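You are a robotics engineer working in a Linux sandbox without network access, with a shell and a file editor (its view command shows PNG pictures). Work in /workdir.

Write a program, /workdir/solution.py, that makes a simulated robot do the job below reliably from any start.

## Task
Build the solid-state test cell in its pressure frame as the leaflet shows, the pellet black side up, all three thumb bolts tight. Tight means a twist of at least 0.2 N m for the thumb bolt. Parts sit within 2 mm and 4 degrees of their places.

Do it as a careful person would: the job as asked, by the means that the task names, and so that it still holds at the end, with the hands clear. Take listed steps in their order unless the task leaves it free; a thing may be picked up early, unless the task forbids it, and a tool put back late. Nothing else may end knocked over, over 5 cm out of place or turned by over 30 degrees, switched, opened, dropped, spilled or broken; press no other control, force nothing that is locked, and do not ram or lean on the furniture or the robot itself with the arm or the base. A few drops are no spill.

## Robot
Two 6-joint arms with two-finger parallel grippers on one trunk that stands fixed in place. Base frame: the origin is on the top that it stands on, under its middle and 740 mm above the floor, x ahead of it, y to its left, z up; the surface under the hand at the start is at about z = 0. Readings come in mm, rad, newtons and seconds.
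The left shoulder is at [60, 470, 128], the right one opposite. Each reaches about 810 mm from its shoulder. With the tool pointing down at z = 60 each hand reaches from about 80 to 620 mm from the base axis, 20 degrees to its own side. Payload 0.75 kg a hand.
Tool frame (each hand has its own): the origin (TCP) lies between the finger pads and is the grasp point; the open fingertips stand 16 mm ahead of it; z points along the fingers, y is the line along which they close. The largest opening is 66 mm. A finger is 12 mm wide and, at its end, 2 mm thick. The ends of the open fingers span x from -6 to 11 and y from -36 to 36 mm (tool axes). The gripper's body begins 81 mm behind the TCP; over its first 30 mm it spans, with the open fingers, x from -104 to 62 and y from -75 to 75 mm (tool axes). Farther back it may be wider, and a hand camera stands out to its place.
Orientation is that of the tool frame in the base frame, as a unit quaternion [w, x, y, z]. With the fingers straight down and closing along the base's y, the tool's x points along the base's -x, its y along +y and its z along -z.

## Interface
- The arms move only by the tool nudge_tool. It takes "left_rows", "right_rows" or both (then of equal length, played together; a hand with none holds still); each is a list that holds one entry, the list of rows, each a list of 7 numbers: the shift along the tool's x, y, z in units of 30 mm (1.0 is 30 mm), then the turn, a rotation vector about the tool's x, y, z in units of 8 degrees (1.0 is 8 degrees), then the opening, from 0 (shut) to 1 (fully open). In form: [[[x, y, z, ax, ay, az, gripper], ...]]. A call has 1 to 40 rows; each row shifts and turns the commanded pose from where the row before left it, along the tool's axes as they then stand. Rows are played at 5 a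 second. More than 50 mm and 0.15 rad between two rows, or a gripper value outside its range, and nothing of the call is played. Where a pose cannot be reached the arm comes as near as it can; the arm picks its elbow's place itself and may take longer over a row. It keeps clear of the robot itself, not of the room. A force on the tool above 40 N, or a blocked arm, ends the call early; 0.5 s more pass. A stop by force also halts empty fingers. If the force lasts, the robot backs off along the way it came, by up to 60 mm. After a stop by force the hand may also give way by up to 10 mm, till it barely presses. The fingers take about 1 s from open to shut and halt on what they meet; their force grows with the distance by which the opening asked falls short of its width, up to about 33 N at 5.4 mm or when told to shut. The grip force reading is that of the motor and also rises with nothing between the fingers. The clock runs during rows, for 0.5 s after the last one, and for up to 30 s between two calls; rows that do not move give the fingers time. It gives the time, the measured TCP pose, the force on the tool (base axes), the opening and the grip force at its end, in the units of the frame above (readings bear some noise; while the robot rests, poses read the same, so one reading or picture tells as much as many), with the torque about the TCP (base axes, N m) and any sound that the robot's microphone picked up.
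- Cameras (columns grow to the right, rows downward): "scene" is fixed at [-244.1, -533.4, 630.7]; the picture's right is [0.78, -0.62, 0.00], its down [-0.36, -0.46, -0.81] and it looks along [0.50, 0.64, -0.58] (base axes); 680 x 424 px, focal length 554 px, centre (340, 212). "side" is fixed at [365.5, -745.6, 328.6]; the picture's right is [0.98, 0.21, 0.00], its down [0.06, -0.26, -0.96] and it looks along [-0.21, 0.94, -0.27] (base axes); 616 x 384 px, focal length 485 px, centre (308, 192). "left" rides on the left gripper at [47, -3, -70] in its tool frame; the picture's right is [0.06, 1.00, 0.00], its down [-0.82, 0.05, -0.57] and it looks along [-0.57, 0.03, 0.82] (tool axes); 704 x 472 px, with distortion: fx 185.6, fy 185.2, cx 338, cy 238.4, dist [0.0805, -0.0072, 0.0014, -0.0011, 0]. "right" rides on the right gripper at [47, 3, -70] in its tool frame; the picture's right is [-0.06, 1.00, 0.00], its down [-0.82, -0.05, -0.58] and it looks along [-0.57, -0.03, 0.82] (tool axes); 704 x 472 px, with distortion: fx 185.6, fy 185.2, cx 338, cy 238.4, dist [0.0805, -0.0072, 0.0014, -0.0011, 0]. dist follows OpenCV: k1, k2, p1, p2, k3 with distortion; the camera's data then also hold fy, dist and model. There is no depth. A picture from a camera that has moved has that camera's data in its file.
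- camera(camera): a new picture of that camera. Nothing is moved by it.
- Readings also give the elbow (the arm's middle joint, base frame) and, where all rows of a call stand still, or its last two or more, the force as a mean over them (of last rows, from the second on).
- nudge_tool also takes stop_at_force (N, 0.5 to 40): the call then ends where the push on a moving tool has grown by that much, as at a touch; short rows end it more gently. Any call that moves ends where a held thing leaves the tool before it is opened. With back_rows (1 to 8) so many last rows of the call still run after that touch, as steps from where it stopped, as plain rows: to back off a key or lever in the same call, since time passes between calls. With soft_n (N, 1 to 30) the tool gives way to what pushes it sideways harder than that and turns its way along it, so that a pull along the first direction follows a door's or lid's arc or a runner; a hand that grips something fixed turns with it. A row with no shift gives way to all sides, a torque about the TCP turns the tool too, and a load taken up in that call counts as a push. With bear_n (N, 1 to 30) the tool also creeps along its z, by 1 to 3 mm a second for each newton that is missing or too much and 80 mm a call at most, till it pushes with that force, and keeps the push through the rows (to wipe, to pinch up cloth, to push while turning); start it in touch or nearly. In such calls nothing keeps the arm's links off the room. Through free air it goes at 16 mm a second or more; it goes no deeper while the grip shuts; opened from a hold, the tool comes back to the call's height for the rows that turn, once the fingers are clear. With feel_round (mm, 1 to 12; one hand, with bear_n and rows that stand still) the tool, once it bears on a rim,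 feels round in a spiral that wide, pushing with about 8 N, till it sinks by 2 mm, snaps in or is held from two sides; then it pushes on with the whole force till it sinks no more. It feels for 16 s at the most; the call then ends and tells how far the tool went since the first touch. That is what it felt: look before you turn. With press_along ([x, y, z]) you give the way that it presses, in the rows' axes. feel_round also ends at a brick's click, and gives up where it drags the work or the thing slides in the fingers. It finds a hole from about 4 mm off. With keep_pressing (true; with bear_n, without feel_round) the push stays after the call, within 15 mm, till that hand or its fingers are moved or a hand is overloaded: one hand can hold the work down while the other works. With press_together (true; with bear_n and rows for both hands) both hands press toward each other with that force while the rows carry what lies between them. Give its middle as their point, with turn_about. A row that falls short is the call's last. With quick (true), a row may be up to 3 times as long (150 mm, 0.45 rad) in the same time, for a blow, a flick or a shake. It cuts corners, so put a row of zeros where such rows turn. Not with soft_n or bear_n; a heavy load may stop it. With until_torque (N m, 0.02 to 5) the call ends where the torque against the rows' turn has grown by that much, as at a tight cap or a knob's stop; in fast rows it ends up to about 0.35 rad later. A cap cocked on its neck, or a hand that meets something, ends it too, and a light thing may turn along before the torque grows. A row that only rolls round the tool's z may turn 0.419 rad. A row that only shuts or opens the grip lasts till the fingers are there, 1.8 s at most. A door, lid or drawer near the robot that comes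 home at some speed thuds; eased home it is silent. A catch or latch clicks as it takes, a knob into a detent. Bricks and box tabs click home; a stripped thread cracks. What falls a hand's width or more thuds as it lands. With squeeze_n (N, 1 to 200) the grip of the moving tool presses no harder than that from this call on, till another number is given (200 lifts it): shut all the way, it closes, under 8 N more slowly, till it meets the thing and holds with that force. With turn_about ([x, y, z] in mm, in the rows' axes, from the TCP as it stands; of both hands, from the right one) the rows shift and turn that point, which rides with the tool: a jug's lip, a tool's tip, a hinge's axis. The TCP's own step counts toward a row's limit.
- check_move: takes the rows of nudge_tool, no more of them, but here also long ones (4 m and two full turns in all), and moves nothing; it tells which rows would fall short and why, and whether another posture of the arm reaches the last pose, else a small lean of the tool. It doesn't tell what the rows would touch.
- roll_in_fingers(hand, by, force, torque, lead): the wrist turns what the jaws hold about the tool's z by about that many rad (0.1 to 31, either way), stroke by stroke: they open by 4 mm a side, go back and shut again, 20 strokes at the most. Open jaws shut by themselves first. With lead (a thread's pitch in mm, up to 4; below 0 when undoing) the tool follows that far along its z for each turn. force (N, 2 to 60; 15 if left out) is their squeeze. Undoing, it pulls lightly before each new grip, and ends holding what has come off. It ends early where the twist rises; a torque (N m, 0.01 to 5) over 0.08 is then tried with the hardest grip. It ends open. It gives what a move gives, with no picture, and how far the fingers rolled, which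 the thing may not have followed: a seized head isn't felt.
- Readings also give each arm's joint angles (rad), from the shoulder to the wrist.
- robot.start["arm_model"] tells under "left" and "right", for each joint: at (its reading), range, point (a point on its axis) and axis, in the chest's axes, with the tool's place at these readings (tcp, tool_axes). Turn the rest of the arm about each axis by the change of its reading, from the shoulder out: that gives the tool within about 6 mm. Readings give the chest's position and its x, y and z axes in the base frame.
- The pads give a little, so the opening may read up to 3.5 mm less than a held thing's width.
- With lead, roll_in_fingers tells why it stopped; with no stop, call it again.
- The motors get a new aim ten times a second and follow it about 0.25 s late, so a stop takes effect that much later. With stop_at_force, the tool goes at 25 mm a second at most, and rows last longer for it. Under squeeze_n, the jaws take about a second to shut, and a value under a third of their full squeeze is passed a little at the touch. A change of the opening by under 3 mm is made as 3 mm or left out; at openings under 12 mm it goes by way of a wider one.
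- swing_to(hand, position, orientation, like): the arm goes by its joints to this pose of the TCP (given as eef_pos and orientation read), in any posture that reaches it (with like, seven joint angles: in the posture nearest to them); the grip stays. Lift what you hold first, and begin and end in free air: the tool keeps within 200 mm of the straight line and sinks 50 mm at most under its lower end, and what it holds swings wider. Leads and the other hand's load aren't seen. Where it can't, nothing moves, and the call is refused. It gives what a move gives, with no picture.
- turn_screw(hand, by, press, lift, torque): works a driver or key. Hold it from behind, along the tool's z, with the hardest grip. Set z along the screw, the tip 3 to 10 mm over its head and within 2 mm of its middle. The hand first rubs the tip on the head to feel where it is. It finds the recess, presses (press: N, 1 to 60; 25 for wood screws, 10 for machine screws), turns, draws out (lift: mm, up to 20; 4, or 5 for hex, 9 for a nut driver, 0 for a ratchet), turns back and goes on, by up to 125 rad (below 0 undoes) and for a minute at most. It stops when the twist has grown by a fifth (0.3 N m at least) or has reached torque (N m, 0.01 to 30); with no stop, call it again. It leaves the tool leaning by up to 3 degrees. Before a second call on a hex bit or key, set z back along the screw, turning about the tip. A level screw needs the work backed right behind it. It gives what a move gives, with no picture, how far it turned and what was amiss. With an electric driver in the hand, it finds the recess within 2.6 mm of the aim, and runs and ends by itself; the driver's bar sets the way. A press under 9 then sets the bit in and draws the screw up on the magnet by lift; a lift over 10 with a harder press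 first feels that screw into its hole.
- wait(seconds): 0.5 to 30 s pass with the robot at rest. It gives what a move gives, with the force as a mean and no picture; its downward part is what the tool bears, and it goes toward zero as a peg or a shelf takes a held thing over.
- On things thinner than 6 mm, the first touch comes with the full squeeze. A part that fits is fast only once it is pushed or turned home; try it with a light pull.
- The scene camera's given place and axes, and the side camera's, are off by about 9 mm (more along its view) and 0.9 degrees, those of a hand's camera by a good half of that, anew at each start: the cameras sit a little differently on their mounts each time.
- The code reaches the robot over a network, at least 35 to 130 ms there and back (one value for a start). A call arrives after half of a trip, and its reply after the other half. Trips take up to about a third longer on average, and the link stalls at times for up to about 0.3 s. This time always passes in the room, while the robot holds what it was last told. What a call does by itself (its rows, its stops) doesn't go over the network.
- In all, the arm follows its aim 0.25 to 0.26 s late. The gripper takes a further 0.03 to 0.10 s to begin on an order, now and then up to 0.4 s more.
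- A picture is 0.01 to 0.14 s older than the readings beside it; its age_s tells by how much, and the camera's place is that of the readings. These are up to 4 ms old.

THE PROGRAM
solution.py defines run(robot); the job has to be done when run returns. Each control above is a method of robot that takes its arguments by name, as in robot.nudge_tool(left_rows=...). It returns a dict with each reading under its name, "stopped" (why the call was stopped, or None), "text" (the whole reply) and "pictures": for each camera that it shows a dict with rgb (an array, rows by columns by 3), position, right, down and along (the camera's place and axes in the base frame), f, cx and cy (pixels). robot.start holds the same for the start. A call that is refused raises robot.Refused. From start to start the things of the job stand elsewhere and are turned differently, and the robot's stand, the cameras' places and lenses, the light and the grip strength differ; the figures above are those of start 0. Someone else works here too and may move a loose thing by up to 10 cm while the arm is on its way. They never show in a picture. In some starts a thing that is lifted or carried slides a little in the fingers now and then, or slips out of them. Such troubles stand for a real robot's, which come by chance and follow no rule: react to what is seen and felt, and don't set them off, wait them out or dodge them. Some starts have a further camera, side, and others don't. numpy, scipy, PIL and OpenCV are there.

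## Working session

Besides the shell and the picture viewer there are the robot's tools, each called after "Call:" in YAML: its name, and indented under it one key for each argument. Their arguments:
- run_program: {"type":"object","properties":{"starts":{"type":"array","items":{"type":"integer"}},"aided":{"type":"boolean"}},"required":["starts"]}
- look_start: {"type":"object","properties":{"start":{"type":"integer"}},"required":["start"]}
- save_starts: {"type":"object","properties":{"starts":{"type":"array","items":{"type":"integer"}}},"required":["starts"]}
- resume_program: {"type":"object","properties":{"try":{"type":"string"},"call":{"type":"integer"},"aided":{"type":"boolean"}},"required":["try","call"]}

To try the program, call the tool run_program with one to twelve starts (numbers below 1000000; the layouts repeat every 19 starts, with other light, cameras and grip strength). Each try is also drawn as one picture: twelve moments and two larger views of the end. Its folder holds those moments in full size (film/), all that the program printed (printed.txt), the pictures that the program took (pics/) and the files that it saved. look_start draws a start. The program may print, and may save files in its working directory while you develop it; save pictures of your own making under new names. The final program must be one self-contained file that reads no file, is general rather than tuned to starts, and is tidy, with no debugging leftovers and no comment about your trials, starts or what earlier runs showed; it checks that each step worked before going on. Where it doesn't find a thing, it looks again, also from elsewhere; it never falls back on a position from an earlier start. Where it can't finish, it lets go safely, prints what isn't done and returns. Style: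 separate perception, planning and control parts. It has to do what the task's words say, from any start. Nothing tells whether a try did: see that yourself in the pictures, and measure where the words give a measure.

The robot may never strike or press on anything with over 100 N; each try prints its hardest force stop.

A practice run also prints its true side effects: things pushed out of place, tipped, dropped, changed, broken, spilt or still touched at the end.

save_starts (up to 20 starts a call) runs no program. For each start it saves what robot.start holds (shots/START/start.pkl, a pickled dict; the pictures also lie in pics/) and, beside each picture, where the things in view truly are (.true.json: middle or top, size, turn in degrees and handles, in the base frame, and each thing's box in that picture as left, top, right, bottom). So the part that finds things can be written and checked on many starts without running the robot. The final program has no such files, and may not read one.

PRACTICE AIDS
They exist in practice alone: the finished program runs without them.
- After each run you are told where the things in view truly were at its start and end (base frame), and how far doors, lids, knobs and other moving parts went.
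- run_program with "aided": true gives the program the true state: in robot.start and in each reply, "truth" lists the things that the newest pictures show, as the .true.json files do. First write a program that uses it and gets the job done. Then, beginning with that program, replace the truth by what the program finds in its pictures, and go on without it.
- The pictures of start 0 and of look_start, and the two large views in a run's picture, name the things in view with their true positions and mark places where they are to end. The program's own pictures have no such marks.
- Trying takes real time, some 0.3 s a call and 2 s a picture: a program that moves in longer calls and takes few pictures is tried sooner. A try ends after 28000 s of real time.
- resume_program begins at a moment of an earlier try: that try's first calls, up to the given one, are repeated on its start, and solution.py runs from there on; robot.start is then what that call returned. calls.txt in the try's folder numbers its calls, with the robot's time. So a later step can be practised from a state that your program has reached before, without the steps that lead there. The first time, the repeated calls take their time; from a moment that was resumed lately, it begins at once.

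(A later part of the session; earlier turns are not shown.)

```bash
cd /workdir; cat src/60_search.py
```

```text
# =====================================================================
# Perception: searching the table
# =====================================================================

TABLE = (np.array([-170.0, -640.0]), np.array([640.0, 640.0]))


def around(point, reach):
    return point[:2] - reach, point[:2] + reach


class Chart:
    """The edges that pictures show at one height, merged into a plan view, as vectors of twice their angle."""

    CELL = 2.0

    def __init__(self, pictures, height, region):
        self.corner = region[0]
        xs, ys = (np.arange(low, high, self.CELL) for low, high in zip(*region))
        grid = np.stack(np.meshgrid(xs, ys, [height], indexing="ij"), axis=-1)[:, :, 0]
        edges, weights = np.zeros(grid.shape[:2] + (2,), np.float32), np.zeros(grid.shape[:2], np.float32)
        for picture in pictures:
            pixels, sight = picture.project(grid), picture.camera.p - grid
            steepness = sight[..., 2] / np.linalg.norm(sight, axis=-1)
            weight = (picture.shows(pixels) * (steepness > 0.45) * steepness ** 3).astype(np.float32)
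            weight = cv2.erode(weight, np.ones((3, 3), np.uint8))
            plan = cv2.remap(cv2.GaussianBlur(picture.colours, (0, 0), 0.7), pixels.astype(np.float32), None, cv2.INTER_LINEAR)
            gx, gy = (cv2.Sobel(plan, -1, *order) / (4 * plan[:, :, :1] + 320) for order in ((0, 1), (1, 0)))
            double = np.dstack([(gx * gx - gy * gy).sum(axis=2), 2 * (gx * gy).sum(axis=2)])
            strength = np.sqrt(np.linalg.norm(double, axis=2))
            edges += unit(double) * (np.minimum(strength / 0.12, 1.0) * weight)[..., None]
            weights += weight
        self.edges = edges / np.maximum(weights, 0.15)[..., None]

    def places(self, curves, period):
        """The poses at which a flat outline, which repeats with this turn, lies best on the edges."""
        points, tangents = curves
        half = int(np.linalg.norm(points[:, :2], axis=1).max() / self.CELL) + 2
        padded = np.pad(self.edges, ((half, half), (half, half), (0, 0)))
        yaws = np.arange(0.0, period, 1.5 / half) if period else np.zeros(1)
        best, best_yaw = np.full(self.edges.shape[:2], -1.0), np.zeros(self.edges.shape[:2])
        for yaw in yaws:
            cells = np.round((points @ rot_z(yaw).T)[:, :2] / self.CELL).astype(int) + half
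            double = 2 * (np.arctan2(tangents[:, 1], tangents[:, 0]) + yaw) + np.pi
            stamp = np.zeros((2 * half + 1, 2 * half + 1, 2), np.float32)
            np.add.at(stamp, tuple(cells.T), np.c_[np.cos(double), np.sin(double)] / len(points))
            score = cv2.matchTemplate(padded, stamp, cv2.TM_CCORR)
            best_yaw[score > best], best = yaw, np.maximum(best, score)
        peaks = np.argwhere((best == cv2.dilate(best, np.ones((9, 9), np.uint8))) & (best > 0.12))
        kept = []
        for cell in sorted(map(tuple, peaks), key=lambda cell: -best[cell])[:600]:
            if len(kept) < 50 and all(apart(cell, other) > 0.4 * half for other in kept):
                kept.append(cell)
        return [Pose(at_height(self.corner + self.CELL * np.array(cell), 0.0), rot_z(best_yaw[cell])) for cell in kept]


def best_views(pictures, shape, pose, count, blockers=()):
    """The pictures that show most of a shape, largest."""
    def worth(picture):
        points, _ = visible_outline(picture, shape, pose, blockers)
        share = len(points) / len(shape.outline(pose.local(picture.camera.p))[0])
        sight = picture.camera.p - pose.p
        return (share > 0.4) * share ** 2 * sight[2] / (sight @ sight)

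    rated = sorted(((worth(picture), i) for i, picture in enumerate(pictures)), reverse=True)
    return [pictures[i] for value, i in rated[:count] if value > 0]


def examine(pictures, shape, pose, turn=0.001, slack=4.0, blockers=()):
    """Fits a shape that rests near a pose, in several pictures at once."""
    fits = [fit_pose(picture, shape, pose, [slack, slack, 1.0, 0.003, 0.003, turn], slack, blockers, tries=1)
            for picture in pictures]
    if not fits:
        return Fit(pose)
    changes, supports = np.array([pose.change_to(fit.pose) for fit in fits]), np.array([fit.support for fit in fits])
    change = np.average(changes, axis=0, weights=supports ** 3 + 1e-6) * [1, 1, 0, 0, 0, 1]
    agreed = supports * np.exp(-(np.linalg.norm(changes[:, :2] - change[:2], axis=1) / 6.0) ** 2)
    return Fit(pose.varied(change), float(np.sort(agreed)[-2:].mean()), max(fit.points for fit in fits))


@lru_cache(maxsize=40)
def table_colour(picture):
    grid = np.stack(np.meshgrid(np.arange(-60.0, 420, 12), np.arange(-400.0, 400, 12), [0.0]), axis=-1).reshape(-1, 3)
    pixels = picture.project(grid)
    colours = picture.rgb[tuple(pixels[picture.shows(pixels)][:, ::-1].round().astype(int).T)] + 1.0
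    if len(colours) < 20:
        return np.array([115.0, 130.0, 105.0])
    greenness = colours[:, 1] / colours[:, [0, 2]].max(axis=1) * (colours[:, 1] > 45)
    return np.median(colours[greenness >= np.median(greenness)], axis=0)


def tints(picture, points):
    """Lightness, redness and yellowness at each point, beside those of the table; and which points show."""
    pixels = picture.project(points)
    shown = picture.shows(pixels)
    columns, rows = (pixels * shown[:, None]).round().astype(int).T
    r, g, b = np.log((picture.rgb[rows, columns] + 8.0) / (table_colour(picture) + 8.0)).T
    return np.c_[(r + g + b) / 3, r - g, (r + g) / 2 - b], shown


def tint(pictures, points):
    found = [np.median(values[shown], axis=0) for values, shown in (tints(p, points) for p in pictures) if shown.any()]
    return np.median(found, axis=0) if found else np.full(3, 9.0)


def clutter(pictures, cloud):
    """The points of the table's top, away from all that is known, that most pictures show brighter or in another hue."""
    grid = np.array(list(product(np.arange(0.0, 500, 12), np.arange(-480.0, 481, 12), [0.0])))
    grid = grid[KDTree(cloud[:, :2]).query(grid[:, :2])[0] > 22.0]
    votes = np.zeros(len(grid))
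    for picture in pictures:
        values, shown = tints(picture, grid)
        odd = (values[:, 0] > 0.25) | (np.abs(values[:, 1:]) > [0.09, 0.16]).any(axis=1)
        votes += shown * unit(picture.camera.p - grid)[:, 2] ** 4 * np.where(odd, 1.0, -1.0)
    return grid[votes > 0]


class Look:
    """How a shape shows from above: its edge at one height, and the tint, with its spread, at some points."""

    def __init__(self, shape, level, period, probe, usual, spread):
        self.shape, self.level, self.period = shape, level, period
        self.probe, self.usual, self.spread = probe[0], np.array(usual), np.array(spread)
        self.edge = tuple(part[np.abs(shape.edges[0][:, 2] - level) < 1.0] for part in shape.edges)

    def likeness(self, pictures, pose):
        probe, spread = (self.shape.core, 1.5 * self.spread) if pose.fallen else (self.probe, self.spread)
        excess = np.abs(tint(pictures, pose.apply(probe)) - self.usual) / spread - 0.6
        return float(np.exp(-np.square(np.maximum(excess, 0.0)).sum()))


LOOKS = {look.shape: look for look in (
    Look(BASE, BASE_TOP, 90 * DEG, circle(30, BASE_TOP), (0.0, 0.1, -0.1), (3.0, 0.15, 0.25)),
    Look(LEAFLET, 4.0, 180 * DEG, segment((30, -190, 56), (30, 190, 56)), (0.3, 0.12, -0.04), (0.6, 0.1, 0.15)),
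    Look(RACK, 27.0, 180 * DEG, segment((-70, 0, 27), (70, 0, 27)), (-0.08, -0.02, -0.29), (0.4, 0.1, 0.15)),
    Look(TRAY, 14.0, 180 * DEG, segment((-85, 19, 14), (85, 19, 14)), (-0.03, -0.02, -0.29), (0.4, 0.1, 0.15)),
    Look(PLATE, PLATE_TOP, 120 * DEG, circle(24, PLATE_TOP), (-0.05, -0.14, -0.58), (0.5, 0.2, 0.3)),
    Look(CUP, 14.0, 0.0, circle(10, 11), (0.55, 0.1, -0.08), (0.4, 0.1, 0.15)),
    Look(CAP, 14.0, 0.0, circle(12, 14), (-0.55, 0.11, -0.11), (0.6, 0.1, 0.15)),
    Look(BODY, 38.0, 0.0, circle(13.4, 38), (0.17, 0.21, 0.22), (0.4, 0.1, 0.2)),
    Look(BRASS_PISTON, 23.5, 0.0, circle(9, 24), (-0.2, 0.3, 1.0), (1.0, 0.25, 0.6)),
    Look(JACKET, 24.0, 0.0, circle(8, 22), (-0.7, 0.02, -0.02), (0.8, 0.12, 0.18)),
    Look(STEEL_PISTON, 12.0, 0.0, circle(12, 12), (0.0, 0.09, -0.1), (1.0, 0.1, 0.16)),
    Look(RING, 3.2, 0.0, circle(9, 4), (0.0, 0.8, 0.5), (0.9, 0.28, 0.5)),
    Look(PELLET, 6.2, 0.0, circle(3, 6), (-0.65, 0.13, -0.08), (0.6, 0.15, 0.2)),
    Look(SLEEVE, 91.0, 0.0, circle(5.2, 91), (0.5, 0.12, -0.05), (0.5, 0.12, 0.18)),
    Look(BOLT, 119.0, 0.0, circle(8, 119), (0.0, 0.09, -0.1), (1.2, 0.12, 0.2)))}


def recognise(pictures, shape, pose, solids, slack=4.0):
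    """Examines a shape near a pose, by its outline and its colour."""
    look = LOOKS[shape]
    blockers = [(other, place) for other, place in solids if apart(place.p, pose.p) < other.radius + 100]
    views = best_views(pictures, shape, pose, 3, blockers)
    fit = examine(views, shape, pose, 0.05 if look.period or pose.fallen else 0.001, slack, blockers)
    fit.support *= look.likeness(views, fit.pose)
    return fit


def floor_under(point, solids):
    return max([place.p[2] + shape.height for shape, place in solids
                if shape.distance(place.local(point)[None, :2])[0] < 4.0], default=0.0)


def search(pictures, shape, region, solids, floor=0.0):
    """The best sighting of a shape that stands upright on the table, or on a known solid of this height."""
    look = LOOKS[shape]
    free = [pose.shifted(UP * floor) for pose in Chart(pictures, floor + look.level, region).places(look.edge, look.period)
            if abs(floor_under(pose.p, solids) - floor) < 0.6]
    return best_of(recognise(pictures, shape, pose, solids) for pose in free[:6])


def search_fallen(pictures, shape, region, solids, floor):
    """The best sighting of a round part that lies on its side or on its head."""
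    poses = []
    for rest in shape.rests:
        middle = rest.apply(UP * shape.height / 2)
        points, tangents = shape.outline(rest.local(middle + 1000.0 * UP))
        edge = rest.apply(points) - middle, tangents @ rest.R.T
        places = Chart(pictures, floor + middle[2], region).places(edge, 360 * DEG)
        poses += [place.shifted(UP * floor) @ rest for place in places if abs(floor_under(place.p, solids) - floor) < 0.6][:6]
    return best_of(recognise(pictures, shape, pose, solids) for pose in poses)


def best_of(fits):
    return max(fits, key=lambda fit: fit.support, default=Fit(None))


def orient(pictures, pose, period, marks):
    """Of the turns that leave an outline the same, the one at which its marks (shape, place on it) show."""
    def worth(turned):
        places = [(shape, turned @ Pose(place)) for shape, place in marks]
        return sum(examine(best_views(pictures, *mark, 3), *mark, slack=2.5).support for mark in places)

    return max((Pose(pose.p, pose.R @ rot_z(turn)) for turn in np.arange(0.0, 2 * np.pi - 0.01, period)), key=worth)


def search_leaflet(pictures, solids):
    """The foot of the leaflet is a long bright edge; its sides tell where along that line it stands."""
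    look, fits = LOOKS[LEAFLET], []
    for foot in Chart(pictures, look.level, TABLE).places(look.edge, look.period)[:20]:
        foot = Pose(foot.p, foot.R @ rot_z(np.pi if foot.R[:, 0] @ foot.p < 0 else 0.0))
        if len(fits) < 9 and look.likeness(best_views(pictures, LEAFLET, foot, 3), foot) > 0.5:
            fits += [recognise(pictures, LEAFLET, foot @ Pose([0, along, 0]), solids, 25.0) for along in (0, -45, 45)]
    return best_of(fits)


def spot_base(pictures):
    """Sightings (picture, fit) of the base that agree, in pictures whose poses may be some degrees off."""
    found = []
    for picture in pictures:
        chart = Chart([picture], BASE_TOP, around(picture.camera.p, 280.0))
        for pose in chart.places(joined([BASE.edges, RECESS.edges]), 90 * DEG)[:2]:
            fit = fit_pose(picture, BASE, pose, [15.0] * 3 + [0.06] * 3, 8.0, tries=2)
            recess = fit_pose(picture, RECESS, fit.pose, [0.8] * 3 + [0.001] * 3)
            if fit.support > 0.75 and fit.points > 90 and recess.support > 0.6 and fit.pose.tilt < 12 * DEG:
                found.append((picture, fit))
    groups = [[(picture, fit) for picture, fit in found if apart(fit.pose.p, other.pose.p) < 70] for _, other in found]
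    group = max(groups, key=lambda group: sum(fit.support ** 4 * fit.points for _, fit in group), default=[])
    for _, fit in group:
        turn = fit.pose.yaw - group[0][1].pose.yaw
        fit.pose = Pose(fit.pose.p, fit.pose.R @ rot_z(wrap(turn, 90 * DEG) - turn))
    return group


def tool_doubt(tool, spreads):
    """Covariance of a pose, from spreads along and about the axes of a tool."""
    turn = np.kron(np.eye(2), tool.R)
    return turn @ np.diag(np.square(spreads)) @ turn.T


def see_loose(picture, thing, place, world, search, height_doubt):
    """Fits a part that rests near a place."""
    shape, slack = thing.kind.shape, max(3.0, 0.7 * search)
    doubt = [slack, slack, height_doubt, 0.001, 0.001, 0.08 if shape is PLATE or place.fallen else 0.001]
    return fit_pose(picture, shape, place, doubt, search, world.blockers(place.p, [thing]))


def pivoted(tool, pose, angle):
    """A held part's pose after it has swung between the pads."""
    pivot, turn = tool.apply(PINCH), rotation(tool.R[:, 1] * angle)
    return Pose(pivot + turn @ (pose.p - pivot), turn @ pose.R)


def see_held(picture, hold, world):
    """Fits the part in the fingers, which may have slid or pivoted between the pads."""
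    shape, expected = hold.kind.shape, picture.tool @ hold.pose
    blockers, spin = world.blockers(expected.p, [hold.thing]), 0.02 if shape is PLATE else 0.012
    fit = fit_pose(picture, shape, expected, tool_doubt(picture.tool, [1.0, 0.8, 0.7, 0.012, 0.012, spin]), 3.0, blockers)
    if fit.support < hold.support - 0.12:
        slide = 0.4 if hold.kind.thin else 3.0
        doubt = tool_doubt(picture.tool, [slide, 1.0, slide, 0.02, 0.08, spin])
        starts = [pivoted(picture.tool, expected.shifted(-UP * sunk * slide), angle)
                  for sunk in (0.0, 2.0, 4.0) for angle in (0.0, -0.1, 0.1)]
        slid = best_of(fit_pose(picture, shape, start, doubt, 2.0 * slide, blockers) for start in starts)
        fit = slid if slid.support > fit.support + 0.1 else fit
    return fit


def shows_ring(picture, pose):
    return LOOKS[RING].likeness([picture], pose) > 0.5


def shows_pellet(picture, top):
    """The bore ends in plain black at this point. Empty, it shows its brown wall or the bright piston."""
    sight = top - picture.camera.p
    beyond = np.clip(22.0 * np.hypot(sight[0], sight[1]) / -sight[2] - 1.5, 0.0, 4.2)
    lightness, _, yellowness = tint([picture], circle(1.0, top[2], top + beyond * unit(at_height(sight, 0.0)))[0])
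    rim = circle(13.4, Kinds.body.seat + BODY.height, top)[0]
    return lightness < tint([picture], rim)[0] - 0.95 and yellowness < 0.025


def shank_contrast(picture, bolt, angles):
    """How much a held bolt's shank stands out from what lies beside it, where its end would be at these swings."""
    poses = [pivoted(picture.tool, picture.tool @ bolt, angle) for angle in angles]
    ends = picture.project(np.array([pose.apply(2.7 * unit(pose.local(picture.camera.p) * [1, 1, 0])) for pose in poses]))
    pose = picture.tool @ bolt
    tip, further, beside = picture.project(np.array([pose.p, pose.apply(15.0 * UP), pose.p + 3.0 * picture.tool.R[:, 1]]))
    along, half = unit(tip - further), np.linalg.norm(beside - tip)
    sides = np.r_[-half - 3, -half - 2, np.linspace(-0.7, 0.7, 7) * half, half + 2, half + 3]
    grid = tip + ((ends - tip) @ along)[:, None, None] * along + sides[:, None] * along[::-1] * [1, -1]
    strip = cv2.remap(picture.colours, grid.astype(np.float32), None, cv2.INTER_LINEAR)
    left = strip[:, :2].mean(axis=1, keepdims=True)
    inside, across = strip[:, 2:-2] - left, strip[:, -2:].mean(axis=1, keepdims=True) - left
    share = np.clip((inside * across).sum(axis=2, keepdims=True) / (np.square(across).sum(axis=2, keepdims=True) + 1e-6), 0, 1)
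    contrast = np.sqrt(np.square(inside - share * across).sum(axis=2).mean(axis=1))
    return np.minimum(contrast / (0.5 * strip[:, :, 0].mean(axis=1) + 40), 0.25)


def see_bolt_tip(pictures, bolt):
    """A held bolt's pose in the tool's frame, swung so that it ends where the pictures show its tip."""
    angles, ramp = np.arange(-11.0, 11.1, 0.25) * DEG, np.linspace(0.3, 1.0, 12)
    contrast = np.mean([shank_contrast(picture, bolt, angles) for picture in pictures], axis=0)
    drop = np.correlate(contrast, np.r_[ramp, 0.0, -ramp[::-1]], "valid") / ramp.sum()
    angles = angles[len(ramp):-len(ramp)]
    best = np.argmax(drop * np.exp(-(angles / (10 * DEG)) ** 2))
    return pivoted(Pose(CENTRE), bolt, angles[best]) if drop[best] > 0.06 else bolt


def in_front(picture, world, point, hold, without):
    """What may hide things near a point, the held part included."""
    if hold is None:
        return world.blockers(point, without)
    return world.blockers(point, without + [hold.thing]) + [(hold.kind.shape, picture.tool @ hold.pose)]


def see_base(picture, world, hold=None):
    """The base as it lies in this picture, or None where it is hidden. Raises Missing where it has gone."""
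    blockers = in_front(picture, world, world.base.p, hold, [BASE])
    doubt = reading_doubt(picture, world.base.p, 1.5, 0.003) + np.diag(np.square([0, 0, 0, 0, 0, 0.01]))
    fit = fit_pose(picture, BASE, world.base, doubt, 4.0, blockers)
    if fit.points > 30 and fit.support < 0.6:
        fit = fit_pose(picture, BASE, world.base, doubt + np.diag(np.square([8, 8, 0, 0, 0, 0.08])), 15.0, blockers)
    if fit.points > 60 and fit.support < 0.4:
        raise Missing(BASE)
    return fit.pose if fit.points > 30 and fit.support > 0.6 else None


@lru_cache
def joint_shape(first, second=None):
    return first.shape if second is None else first.shape.under(second.shape, second.seat - first.seat)


def see_fitted(picture, things, expected, world, hold, slack):
    """Fits a part that sits in the frame, or two that sit in one another."""
    shape = joint_shape(*(thing.kind for thing in things))
    doubt = [slack, slack, 0.3 * slack, 0.003 * slack, 0.003 * slack, 0.015 if shape is PLATE else 0.001]
    return fit_pose(picture, shape, expected, doubt, 1.0 + slack, in_front(picture, world, expected.p, hold, things))
```

```bash
cd /workdir; cat dev/trace.py; echo ------; cat runs/027_start93/printed.txt | head -40; ls runs/027_start93; grep -n "pellet" runs/027_start93/notes.txt | head -60
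```

```text
import pickle,sys,traceback
LOG,MOVES=[],[]; NOTES=open('notes.txt','w'); JOB=[]
def fmt(x): return np.round(x,2).tolist() if isinstance(x,(np.ndarray,float)) else x
def note(*a): print('%4d'%JOB[0].arms[0].link.readings['time_s'],*map(fmt,a),flush=True,file=NOTES)
def hook(owner,name,after=None,before=None):
    f=owner[name] if isinstance(owner,dict) else getattr(owner,name)
    def g(*a,**k):
        b=before and before(*a,**k); r=f(*a,**k)
        if after: after(r,b,*a,**k)
        return r
    owner.__setitem__(name,g) if isinstance(owner,dict) else setattr(owner,name,g)
def logged_look(p,_,arm):
    w=JOB[0].world; fr=sys._getframe(2); tag=fr.f_code.co_name+'<'+fr.f_back.f_code.co_name
    LOG.append(dict(n=len(LOG)+1,tag=tag,side=arm.side,angles=p.angles,tool=(p.tool.p,p.tool.R),mount=(p.mount.p,p.mount.R),opening=p.opening,lens=(p.focal,p.centre,p.distortion),
        base=w.base and (w.base.p,w.base.R),things=[(t.kind.name,t.pose.p,t.pose.R,t.fitted is not None) for t in w.things],fixtures=[(v.p,v.R) for v in w.fixtures.values()],
        hold=arm.hold and (arm.hold.kind.name,arm.hold.pose.p,arm.hold.pose.R),t=arm.link.readings['time_s'],step=JOB[0].to_fit[0][0].name if JOB[0].to_fit else 'tighten'))
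G=globals(); N=lambda:'#%d'%len(LOG)
hook(Arm,'look',logged_look)
for n in('swing','play'): hook(Arm,n,lambda r,b,arm,aim,n=n,**k:MOVES.append((n,arm.side,b[0],arm.aimed,b[1],arm.angles,arm.link.readings['time_s'],arm.hold and arm.hold.kind.name,arm.bias.copy(),arm.reading('moment'),arm.reading('force'),arm.calibration.values.copy())),lambda arm,*a,**k:(arm.aimed,arm.angles))
hook(Arm,'check',None,lambda arm,r:r['stopped'] and note('STOP',r['stopped'][:170]))
hook(Link,'call',lambda r,b,link,name,**k:[note('SOUND',l) for l in r['text'].split('\n') if 'sound' in l.lower() or 'hear' in l.lower()])
hook(Scout,'take_stock',lambda r,b,s:note('stock',len(s.world.things),len(s.world.fixtures),[len(a.calibration.base_sightings) for a in s.arms]))
hook(Scout,'survey',lambda r,b,s:note('survey',s.world.base.p,s.world.base.yaw/DEG,[len(a.calibration.base_sightings) for a in s.arms],[fmt(a.calibration.values[:6]/DEG) for a in s.arms]))
hook(Scout,'find',lambda r,b,s,t,near:note('found',t.kind.name,t.pose.p,'tilt',t.pose.tilt/DEG,'yaw',t.pose.yaw/DEG,'middle',t.pose.apply(UP*t.kind.shape.height/2),'near',near))
hook(G,'search_fallen',lambda r,b,p,shape,*a,**k:r.pose and note('  fallen',a[2],r.support,r.pose.apply(UP*shape.height/2),r.pose.tilt/DEG,r.pose.yaw/DEG))
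hook(Fitter,'rake',lambda r,b,f,k:note('raked',k.part.pose.p),lambda f,k:note('RAKE',k.part.kind.name,k.start,k.grip.kind.tips,k.slant/DEG,k.yaw/DEG,k.pull))
hook(Fitter,'set_down',None,lambda f,a,pl,*x:note('SET DOWN',pl.p,pl.tilt/DEG))
hook(G,'search',lambda r,b,p,shape,*a,**k:r.pose and note('  search',round(shape.radius),shape.height,r.support,r.pose and r.pose.p))
hook(G,'see_loose',lambda r,b,p,t,pl,w,s,hd:note('  loose',N(),r.pose.p-pl.p,r.support,r.points,tint([p],r.pose.apply(LOOKS[t.kind.shape].probe)) if s>5 else ''))
hook(G,'see_held',lambda r,b,p,h,w:note('  held',N(),p.tool.R.T@(p.tool@h.pose).change_to(r.pose)[:3],p.tool.R.T@(p.tool@h.pose).change_to(r.pose)[3:]/DEG,r.support,r.points,'z',r.pose.p[2]))
hook(G,'see_base',lambda r,b,p,w,*a:note('  base',N(),r and np.r_[w.base.change_to(r.pose if hasattr(r,'pose') else r)[:3],wrap(r.yaw-w.base.yaw)/DEG]))
hook(G,'see_fitted',lambda r,b,p,t,ex,w,*a,**k:note('  fitted',t[0].kind.name,w.base.local(r.pose.p),r.pose.tilt/DEG,r.support,r.points))
hook(Fitter,'take',lambda r,b,f,t:note('  hold',t.arm.hold.pose.p,t.arm.opening,t.arm.reading('finger_force')),lambda f,t:note('TAKE',t.thing.kind.name,t.arm.side,round(t.lean/DEG),t.thing.pose.p,round(t.thing.pose.tilt/DEG)))
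def fed(r,b,f,arm,tool,depth):
    pt=arm.hold.pose.p; D=[np.r_[arm.calibration.tool(m[5]).apply(pt)-tool.apply(pt),m[10][2]] for m in MOVES[b:] if m[0]=='swing']
    note('  feed',round(depth,1),len(D),'end %.1f(%.1f,%.1f)%.0fN |'%(D[-1][2],D[-1][0],D[-1][1],D[-1][3]),' '.join('%.1f(%.1f,%.1f)%.0f'%(d[2],d[0],d[1],d[3]) for d in D))
hook(Arm,'feel_floor',lambda r,b,arm,*a:note('  floor',r,arm.reading('force')[2]))
hook(Fitter,'feed',fed,lambda *a:len(MOVES))
hook(G,'see_bolt_tip',lambda r,b,ps,bolt:note('  tip',N(),r.p-bolt.p))
hook(Fitter,'drop_in',lambda r,b,f,arm:note('  drop_in',r,arm.opening))
hook(Fitter,'check_seat',lambda r,b,f,t,*a:note('SEAT',t.kind.name,r))
hook(G,'search_leaflet',lambda r,b,*a:note('  leaflet',r.support,r.pose and np.r_[r.pose.p[:2],r.pose.yaw/DEG]))
hook(Turner,'tighten',None,lambda t:note('TIGHTEN',t.arm.side,t.strokes.lean/DEG,(t.strokes.first-t.strokes.last)/DEG))
hook(Turner,'watch',lambda r,b,t:note('  bolt',N(),r))
hook(Arm,'turn',lambda r,b,arm,way,tq:note('  turn',r,round(wrap(arm.tool.yaw-way[-1].yaw)/DEG),arm.reading('moment'),arm.miss(way[-1],HUB),arm.opening))
hook(Turner,'torque_up',lambda r,b,t:note('  torque',r,' '.join('%.1f:%.2f'%(wrap(yaw_and_lean(t.arm.calibration.tool(m[5]))[0]-t.strokes.first)/DEG,m[9][2]) for m in MOVES[b:] if m[0]=='swing')),lambda t:len(MOVES))
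hook(Job,'recover',None,lambda j,t:note('RECOVER',t))
hook(Job,'give_up',None,lambda j,t:note('GIVE UP',t))
hook(Job,'__init__',lambda r,b,j,robot:JOB.append(j))
def print(*a,_p=print,**k):
    if 'file' in k or not str(a[0]).startswith(('fitted','tight')): _p(*a,**k)
_run=run
def run(robot):
    try: _run(robot); note('END')
    finally: pickle.dump((LOG,MOVES),open('log.pkl','wb'))
------
trouble: the right hand is held back by something
trouble: a pose is out of the right arm's reach
trouble: a pose is out of the right arm's reach
trouble: a pose is out of the right arm's reach
trouble: a pose is out of the right arm's reach
trouble: a pose is out of the right arm's reach
trouble: a pose is out of the right arm's reach
trouble: a pose is out of the right arm's reach
trouble: a pose is out of the right arm's reach
Stopped because a pose is out of the right arm's reach. Not done: fit the pellet, fit the upper seal ring, fit the brass piston, fit the black cap, fit the spacer sleeve, fit the spacer sleeve, fit the spacer sleeve, fit the pressure plate, fit the thumb bolt, fit the thumb bolt, fit the thumb bolt, tighten a thumb bolt, tighten a thumb bolt, tighten a thumb bolt.
calls.txt
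film
film.png
log.pkl
notes.txt
pics
printed.txt
solution.py
98: 634 TAKE pellet left 0 [251.68, 277.08, 22.0] 0
107: 691 TAKE pellet right 12 [204.1, 125.91, 0.0] 0
```

```bash
cd /workdir; cat src/10_geometry.py src/20_kinematics.py src/30_picture.py src/50_calibration.py
```

```text
from contextlib import contextmanager
from dataclasses import dataclass, replace
from functools import cached_property, lru_cache
from itertools import chain, islice, product, takewhile

import cv2
import numpy as np
from scipy.optimize import least_squares
from scipy.spatial import ConvexHull, KDTree
from scipy.spatial.transform import Rotation

DEG = np.pi / 180
UP = np.array([0.0, 0.0, 1.0])


# =====================================================================
# Geometry
# =====================================================================

def rotation(vector):
    return cv2.Rodrigues(np.asarray(vector, float))[0]


def rotation_vector(matrix):
    return Rotation.from_matrix(matrix).as_rotvec()


def rot_z(angle):
    c, s = np.cos(angle), np.sin(angle)
    return np.array([[c, -s, 0.0], [s, c, 0.0], [0.0, 0.0, 1.0]])


def rot_y(angle):
    c, s = np.cos(angle), np.sin(angle)
    return np.array([[c, 0.0, s], [0.0, 1.0, 0.0], [-s, 0.0, c]])


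def wrap(angle, period=2 * np.pi):
    return (angle + period / 2) % period - period / 2


def heading(angle):
    return np.array([np.cos(angle), np.sin(angle), 0.0])


def unit(vectors):
    return vectors / (np.linalg.norm(vectors, axis=-1, keepdims=True) + 1e-12)


def turn_between(a, b):
    """The shortest turn that takes one direction to another."""
    axis = np.cross(a, b)
    return rotation(unit(axis) * np.arctan2(np.linalg.norm(axis), a @ b))


def at_height(point, z):
    return np.array([point[0], point[1], z], float)


def apart(a, b):
    """Distance in plan view."""
    return float(np.hypot(a[0] - b[0], a[1] - b[1]))


def tool_axes(yaw, lean=0.0):
    """The tool pointing down, its camera side facing away from yaw, its tips leaning toward yaw."""
    return rot_z(yaw) @ rot_y(np.pi - lean)


class Pose:
    """A rigid placement: position p and axes R (as columns)."""

    def __init__(self, p, R=None):
        self.p = np.array(p, float)
        self.R = np.eye(3) if R is None else R

    def __matmul__(self, other):
        return Pose(self.p + self.R @ other.p, self.R @ other.R)

    def inverse(self):
        return Pose(-self.R.T @ self.p, self.R.T)

    def apply(self, points):
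        return np.asarray(points, float) @ self.R.T + self.p

    def local(self, points):
        return (np.asarray(points, float) - self.p) @ self.R

    def shifted(self, shift):
        return Pose(self.p + shift, self.R)

    def varied(self, change):
        """Shifted by change[:3] and turned in place by change[3:], both in the outer axes."""
        return Pose(self.p + change[:3], rotation(change[3:]) @ self.R)

    def change_to(self, other):
        return np.r_[other.p - self.p, rotation_vector(other.R @ self.R.T)]

    @property
    def yaw(self):
        return float(np.arctan2(-self.R[0, 1], self.R[1, 1]))

    @property
    def tilt(self):
        return float(np.arccos(np.clip(self.R[2, 2], -1.0, 1.0)))

    @property
    def fallen(self):
        return self.tilt > 20 * DEG


def settled(pose, z=None):
    """The same pose standing upright, at another height if one is given."""
    return Pose(at_height(pose.p, pose.p[2] if z is None else z), rot_z(pose.yaw))


# =====================================================================
# Arm model
# =====================================================================

JOINTS = [0, 1, 3, 4, 5, 6]                 # the moving entries of the seven joint readings
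TICK = 2 * np.pi / 4096                     # one encoder step
TURN_INWARD, TURN_OUTWARD = 76.0 * DEG, 64.0 * DEG   # beyond these the arm meets its own base


class Kinematics:
    """Closed-form model of one arm. Angles turn about z, y, y, z, y, z from the shoulder out."""

    def __init__(self, model, chest):
        at, axes, points = (np.array(model[key])[JOINTS] for key in ("at", "axis", "point"))
        self.signs, frame, frames = np.ones(6), np.eye(3), []
        for i, turn in enumerate((rot_z, rot_y, rot_y, rot_z, rot_y, rot_z)):
            self.signs[i] = np.sign(axes[i] @ frame[:, 2 if turn is rot_z else 1])
            frame = frame @ turn(self.signs[i] * at[i])
            frames.append(frame)
        self.shoulder = points[1] + chest
        self.upper = frames[1].T @ (points[2] - points[1]) * [1, 0, 1]
        self.fore = np.linalg.norm(points[4] - points[2])
        self.hand = np.linalg.norm(np.array(model["tcp"]) - points[4])
        limits = np.sort(np.array(model["range"])[JOINTS] * self.signs[:, None], axis=1)
        limits[0] = (-TURN_INWARD, TURN_OUTWARD) if self.shoulder[1] > 0 else (-TURN_OUTWARD, TURN_INWARD)
        self.low, self.high = limits.T
        self.kink = np.arctan2(self.upper[0], self.upper[2])
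        self.low[2] = self.kink + 0.14          # short of the stretched elbow

    def chain(self, a):
        """Elbow, wrist centre, the six joint axes and the tool's pose."""
        plane = rot_z(a[0])
        fore = plane @ rot_y(a[1] + a[2])
        rolled = fore @ rot_z(a[3])
        tool = rolled @ rot_y(a[4]) @ rot_z(a[5])
        elbow = self.shoulder + plane @ rot_y(a[1]) @ self.upper
        wrist = elbow + self.fore * fore[:, 2]
        axes = np.array([UP, plane[:, 1], plane[:, 1], fore[:, 2], rolled[:, 1], tool[:, 2]])
        return elbow, wrist, axes, Pose(wrist + self.hand * tool[:, 2], tool)

    def forward(self, a):
        return self.chain(a)[3]

    def jacobian(self, a, point):
        """Shift of a point carried by the tool, and the tool's turn, for each joint."""
        elbow, wrist, axes, _ = self.chain(a)
        pivots = np.array([self.shoulder, self.shoulder, elbow, wrist, wrist, wrist])
        return np.vstack([np.cross(axes, point - pivots).T, axes.T])

    def weight_torque(self, a):
        """Torque of the arm's own weight about each joint, in N m."""
        elbow, wrist, axes, tool = self.chain(a)
        masses = ((1, 0.8, 0.3 * self.shoulder + 0.7 * elbow), (2, 0.75, 0.4 * elbow + 0.6 * wrist),
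                  (5, 0.75, tool.apply([-8.0, 0.0, -115.0])))
        pivots = np.array([self.shoulder, self.shoulder, elbow, wrist, wrist, wrist])
        torque = np.zeros(6)
        for link, mass, centre in masses:
            arm = centre - pivots[:link + 1]
            torque[:link + 1] += 9.81e-3 * mass * (axes[:link + 1, 1] * arm[:, 0] - axes[:link + 1, 0] * arm[:, 1])
        return torque

    def inverse(self, pose):
        """Joint angles with the elbow up; with the elbow stretched where the arm is too short."""
        x, y, z = pose.p - self.hand * pose.R[:, 2] - self.shoulder
        reach, upper = np.sqrt(x * x + y * y + z * z), np.hypot(self.upper[0], self.upper[2])
        bend = np.arccos(np.clip((reach ** 2 - upper ** 2 - self.fore ** 2) / (2 * upper * self.fore), -1.0, 1.0))
        rise = np.arctan2(self.fore * np.sin(bend), upper + self.fore * np.cos(bend))
        a0, a1, a2 = np.arctan2(y, x), np.arctan2(np.hypot(x, y), z) - rise - self.kink, bend + self.kink
        M = rot_y(a1 + a2).T @ rot_z(a0).T @ pose.R
        return np.array([a0, a1, a2, np.arctan2(M[1, 2], M[0, 2]), np.arccos(np.clip(M[2, 2], -1, 1)),
                         np.arctan2(M[2, 1], -M[2, 0])])

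    def allows(self, a, margin=0.0):
        """Within the joint ranges and clear of the straight wrist."""
        slack = margin + np.array([0.0, 0.03, 0.03, 0.05, 0.05, 0.05])
        return a[4] > 0.3 and bool(np.all(a >= self.low + slack) and np.all(a <= self.high - slack))


# =====================================================================
# Perception: pictures and the fitting of outlines
# =====================================================================

EDGE_COLOURS = np.array([[0.333, 0.333, 0.333], [-1.6, 1.6, 0.0], [0.6, 0.6, -1.2]], np.float32)

# Corners of the finger on the +y side, from its pad's plane, in tool axes.
FINGER_HULL = np.array([[-1.8, 0.0, 16.0], [7.3, 0.0, 16.0], [8.0, 1.3, 16.0], [-22.0, 5.5, -42.0], [22.0, 5.5, -42.0],
                        [-22.0, 30.0, -42.0], [22.0, 30.0, -42.0], [-22.0, 7.0, -66.0], [22.0, 7.0, -66.0],
                        [-22.0, 30.0, -66.0], [22.0, 30.0, -66.0]])


def camera_pose(data):
    axes = np.array([data["right"], data["down"], data["along"]], float).T
    return Pose(data["position"], Rotation.from_matrix(axes).as_matrix())


class Picture:
    """A hand camera's picture, with the best known pose of the tool and of the camera on it."""

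    def __init__(self, data, angles, tool, mount, opening):
        self.rgb = data["rgb"]
        self.size = np.array(self.rgb.shape[1::-1])
        self.focal = np.array([data["f"], data["fy"]], float)
        self.centre = np.array([data["cx"], data["cy"]], float)
        self.distortion = np.array(data["dist"], float)
        self.angles, self.tool, self.mount, self.opening = angles, tool, mount, opening
        self.masked = np.zeros(self.rgb.shape[:2], np.uint8)

    @property
    @lru_cache(maxsize=5)
    def colours(self):
        """Lightness and two colour differences, smoothed against the grain."""
        colours = cv2.transform(self.rgb.astype(np.float32), EDGE_COLOURS)
        return cv2.merge([cv2.GaussianBlur(plane, (0, 0), blur) for plane, blur in zip(cv2.split(colours), (0.5, 0.9, 0.9))])

    @property
    def camera(self):
        return self.tool @ self.mount

    def pixels(self, local):
        """Pixels of points given in the camera's axes; far outside for points out of view."""
        flat = local[..., :2] / np.maximum(local[..., 2:], 1e-3)
        x, y = flat[..., :1], flat[..., 1:]
        r2 = np.minimum(x * x + y * y, 6.0)
        k1, k2, p1, p2, _ = self.distortion
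        skew = np.concatenate([2 * p1 * x * y + p2 * (r2 + 2 * x * x), p1 * (r2 + 2 * y * y) + 2 * p2 * x * y], -1)
        bent = flat * (1 + k1 * r2 + k2 * r2 * r2) + np.where(r2 < 6.0, skew, 0.0)
        return np.clip(bent * self.focal + self.centre, -5000, 5000)

    def project(self, points):
        return self.pixels(self.camera.local(points))

    def mask_fingers(self):
        self.masked[:] = 0
        for side in (1, -1):
            corners = (FINGER_HULL + [0, self.opening / 2, 0]) * [1, side, 1]
            share = np.linspace(0, 1, 7)[:, None, None, None]
            local = self.mount.local((corners[:, None] * share + corners[None] * (1 - share)).reshape(-1, 3))
            outline = self.pixels(local[local[:, 2] > 5]).astype(np.int32)
            cv2.fillConvexPoly(self.masked, cv2.convexHull(outline), 1)
        self.masked = cv2.dilate(self.masked, np.ones((5, 5), np.uint8))

    def shows(self, pixels):
        inside = np.all((pixels > 3) & (pixels < self.size - 4), axis=-1)
        index = np.where(inside[..., None], pixels + 0.5, 0).astype(int)
        return inside & (self.masked[index[..., 1], index[..., 0]] == 0)

    def normals(self, points, tangents):
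        pixels = self.project(points)
        return pixels, unit(self.project(points + 0.1 * tangents) - pixels)[..., ::-1] * [1, -1]

    def nearest_edges(self, pixels, normals, reach):
        """For each pixel, the offset along its normal to a strong edge nearby, and that edge's worth."""
        steps = np.arange(-reach - 1, reach + 1.01, 0.5)
        line = pixels[:, None] + steps[None, :, None] * normals[:, None]
        profile = sum(cv2.remap(self.colours, (line + side * normals[:, None, ::-1] * [1, -1]).astype(np.float32),
                                None, cv2.INTER_CUBIC, borderMode=cv2.BORDER_REPLICATE) for side in (-1, 0, 1)) / 3
        slope = np.linalg.norm(profile[:, 2:] - profile[:, :-2], axis=2)
        slope /= 0.5 * profile[:, :, 0].mean(axis=1, keepdims=True) + 40
        before, here, after = slope[:, :-2], slope[:, 1:-1], slope[:, 2:]
        offsets = steps[2:-2] + np.clip(0.25 * (before - after) / np.minimum(before - 2 * here + after, -1e-9), -1, 1)
        strength = np.where((here >= before) & (here > after), here, 0.0)
        best = (np.minimum(strength, 0.3) * np.exp(-(offsets / reach) ** 2)).argmax(axis=1)
        rows = np.arange(len(best))
        return offsets[rows, best], np.clip((strength[rows, best] - 0.03) / 0.08, 0, 1)

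    def best_shifts(self, pixels, normals, reach, count=1):
        """The pixel shifts at which an outline lies best on the picture's edges."""
        low = np.maximum(pixels.min(axis=0).astype(int) - reach - 6, 0)
        high = np.minimum(pixels.max(axis=0).astype(int) + reach + 7, self.size)
        window = np.s_[low[1]:high[1], low[0]:high[0]]
        soft = cv2.GaussianBlur(self.colours[window], (0, 0), 0.9)
        scale = (self.masked[window] == 0)[:, :, None] / (4 * soft[:, :, :1] + 320)
        gx, gy = cv2.Sobel(soft, -1, 1, 0) * scale, cv2.Sobel(soft, -1, 0, 1) * scale
        xx, xy, yy = (np.pad((a * b).sum(axis=2), reach + 1) for a, b in ((gx, gx), (gx, gy), (gy, gy)))
        score = np.zeros((2 * reach + 1, 2 * reach + 1), np.float32)
        for (u, v), (nx, ny) in zip(np.round(pixels).astype(int) - low + 1, normals):
            near = np.s_[v:v + 2 * reach + 1, u:u + 2 * reach + 1]
            across = np.abs(nx * nx * xx[near] + 2 * nx * ny * xy[near] + ny * ny * yy[near])
            along = np.abs(xx[near] + yy[near] - across)
            score += np.clip(np.sqrt(across) - np.sqrt(along), -0.02, 0.07)
        rows, columns = np.nonzero(score == cv2.dilate(score, np.ones((5, 5), np.uint8)))
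        order = np.argsort(-score[rows, columns])[:count]
        return np.c_[columns[order], rows[order]] - reach


class Fit:
    """A pose found in a picture. support: the share of the expected outline that lies on edges."""

    def __init__(self, pose, support=0.0, points=0, information=None):
        self.pose, self.support, self.points, self.information = pose, support, points, information


def visible_outline(picture, shape, pose, blockers=()):
    eye = picture.camera.p
    points, tangents = shape.outline(pose.local(eye))
    points, tangents = pose.apply(points), tangents @ pose.R.T
    seen = picture.shows(picture.project(points))
    for other, place in blockers:
        seen &= ~other.hides(place.local(points), place.local(eye), -1.0)
    return points[seen], tangents[seen]


def refine_pose(picture, shape, start, expected, doubt, blockers, reaches):
    """Draws an outline onto the nearby edges. doubt: covariance of the pose about the expected one."""
    pose, prior = start, np.linalg.inv(doubt)
    for reach in reaches:
        points, tangents = visible_outline(picture, shape, pose, blockers)
        if len(points) < 8:
            return Fit(pose)
        pixels, normals = picture.normals(points, tangents)
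        offsets, worth = picture.nearest_edges(pixels, normals, reach)
        edges, own = pixels + normals * offsets[:, None], pose.local(points)
        slopes = np.stack([((picture.project(points + 0.1 * axis) - pixels) * normals).sum(axis=1) / 0.1
                           for axis in np.eye(3)], axis=1)
        jacobian = np.c_[slopes, np.cross(points - pose.p, slopes)]
        for round_ in range(4):
            errors = ((picture.project(pose.apply(own)) - edges) * normals).sum(axis=1)
            weights = worth / (1 + (errors / max(0.8, 0.6 * reach * 0.7 ** round_)) ** 2) ** 2 / 0.6 ** 2
            information = jacobian.T @ (jacobian * weights[:, None])
            pull = jacobian.T @ (weights * errors) + prior @ expected.change_to(pose)
            pose = pose.varied(-np.linalg.solve(information + prior, pull))
    agreed = float((worth * np.exp(-(errors / 0.9) ** 4)).sum())
    return Fit(pose, agreed / len(points), len(points), information)


def fit_pose(picture, shape, expected, doubt, search=0.0, blockers=(), tries=3):
    """Finds a shape within about search mm of where it is expected."""
    doubt = np.diag(np.square(doubt)) if np.ndim(doubt) == 1 else doubt
    points, tangents = visible_outline(picture, shape, expected, blockers)
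    if len(points) < 8:
        return Fit(expected)
    if not search:
        return refine_pose(picture, shape, expected, expected, doubt, blockers, (3, 2, 2))
    pixels, normals = picture.normals(points, tangents)
    middle = points.mean(axis=0)
    slopes = np.array([picture.project(middle + axis) - picture.project(middle) for axis in np.eye(3)]).T
    spread = doubt[:3, :3] @ slopes.T @ np.linalg.inv(slopes @ doubt[:3, :3] @ slopes.T + 1e-3 * np.eye(2))
    reach = int(np.clip(search * np.abs(slopes).max(), 3, 60))
    shifts = list(picture.best_shifts(pixels, normals, reach, tries)) + [np.zeros(2)] * (tries > 2)
    fits = [refine_pose(picture, shape, expected.shifted(spread @ shift), expected, doubt, blockers,
                        (6, 4, 3, 2, 2) if shape.radius > 40 else (3, 2, 2)) for shift in shifts]
    return max(fits, key=lambda fit: fit.support * min(1.0, fit.points / (0.7 * len(points))))


# =====================================================================
# Perception: where the tool and its camera truly are
# =====================================================================

class Calibration:
    """One arm's hidden errors: joint offsets, bending under weight, and the camera's seat on the hand."""

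    DOUBT = np.r_[np.full(6, 0.03), 0.002, 0.002, 0.02, 0.02, np.full(3, 5.0), np.full(3, 0.01)]
    USUAL_TORQUE = np.array([0.0, 6.0, 3.4, 0.0, 0.0, 0.0])

    def __init__(self, kinematics, nominal_mount):
        self.kinematics, self.nominal_mount = kinematics, nominal_mount
        self.values = np.zeros(len(self.DOUBT))
        self.finger_sightings, self.base_sightings = [], []

    def deflection(self, a):
        load = self.kinematics.weight_torque(a) - self.USUAL_TORQUE
        return self.values[:6] + np.r_[0.0, self.values[6:10], 0.0] * load

    def tool(self, a):
        return self.kinematics.forward(a + self.deflection(a))

    def angles_for(self, pose):
        """The joint readings at which the tool truly has this pose."""
        a = self.kinematics.inverse(pose)
        return a - self.deflection(a - self.values[:6])

    @property
    def mount(self):
        return self.nominal_mount.varied(self.values[10:])

    def note_fingers(self, picture, fit):
        turn = np.kron(np.eye(2), picture.tool.R)
        doubt = np.linalg.inv(turn.T @ fit.information @ turn) * 4 + np.diag(np.square([0.15] * 3 + [0.002] * 3))
        self.finger_sightings.append((picture.camera.inverse() @ fit.pose, np.linalg.cholesky(np.linalg.inv(doubt)).T))

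    def note_base(self, picture, fit):
        doubt = np.linalg.inv(fit.information + 1e-6 * np.eye(6)) + reading_doubt(picture, fit.pose.p)
        self.base_sightings.append((picture.angles, picture.camera.inverse() @ fit.pose,
                                    np.linalg.cholesky(np.linalg.inv(doubt)).T))

    def misfits(self, base):
        mount = self.mount
        parts = [weight @ Pose(np.zeros(3)).change_to(mount @ seen) for seen, weight in self.finger_sightings]
        parts += [weight @ base.change_to(self.tool(a) @ mount @ seen) for a, seen, weight in self.base_sightings]
        return [part / (1 + part @ part / 30) ** 0.25 for part in parts] + [self.values / self.DOUBT]


def reading_doubt(picture, point, shift=0.35, turn=0.002):
    """Covariance of a thing's pose that comes from the unknown rest of the camera's own pose."""
    carry = np.eye(6)
    carry[:3, 3:] = np.cross(np.eye(3), point - picture.camera.p).T
    return carry @ np.diag(np.square([shift] * 3 + [turn] * 3)) @ carry.T


def calibrate(calibrations, base):
    """Fits both arms' errors and the base's place on the table to all sightings; returns that place."""
    count = len(Calibration.DOUBT)

    def misfits(x):
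        moved = base.varied(np.array([x[0], x[1], 0, 0, 0, x[2]]))
        parts = [x[:3] / [50.0, 50.0, 1.0]]
        for i, calibration in enumerate(calibrations):
            calibration.values = x[3 + i * count:3 + (i + 1) * count]
            parts += calibration.misfits(moved)
        return np.concatenate(parts)

    x = np.concatenate([np.zeros(3)] + [c.values for c in calibrations])
    scale = np.concatenate([[5.0, 5.0, 0.02]] + [c.DOUBT for c in calibrations])
    x = least_squares(misfits, x, x_scale=scale, max_nfev=8).x
    misfits(x)
    return base.varied(np.array([x[0], x[1], 0, 0, 0, x[2]]))


def find_fingertips(picture):
    shape, doubt = Fingertips(picture.opening), [6.0] * 3 + [0.012] * 3
    picture.masked[:] = 0
    fits = [fit_pose(picture, shape, picture.tool.shifted(depth * picture.camera.R[:, 2]), doubt, 16.0, tries=2)
            for depth in (-12, -6, 0, 6, 12)]
    picture.mask_fingers()
    return max(fits, key=lambda fit: fit.support)
```

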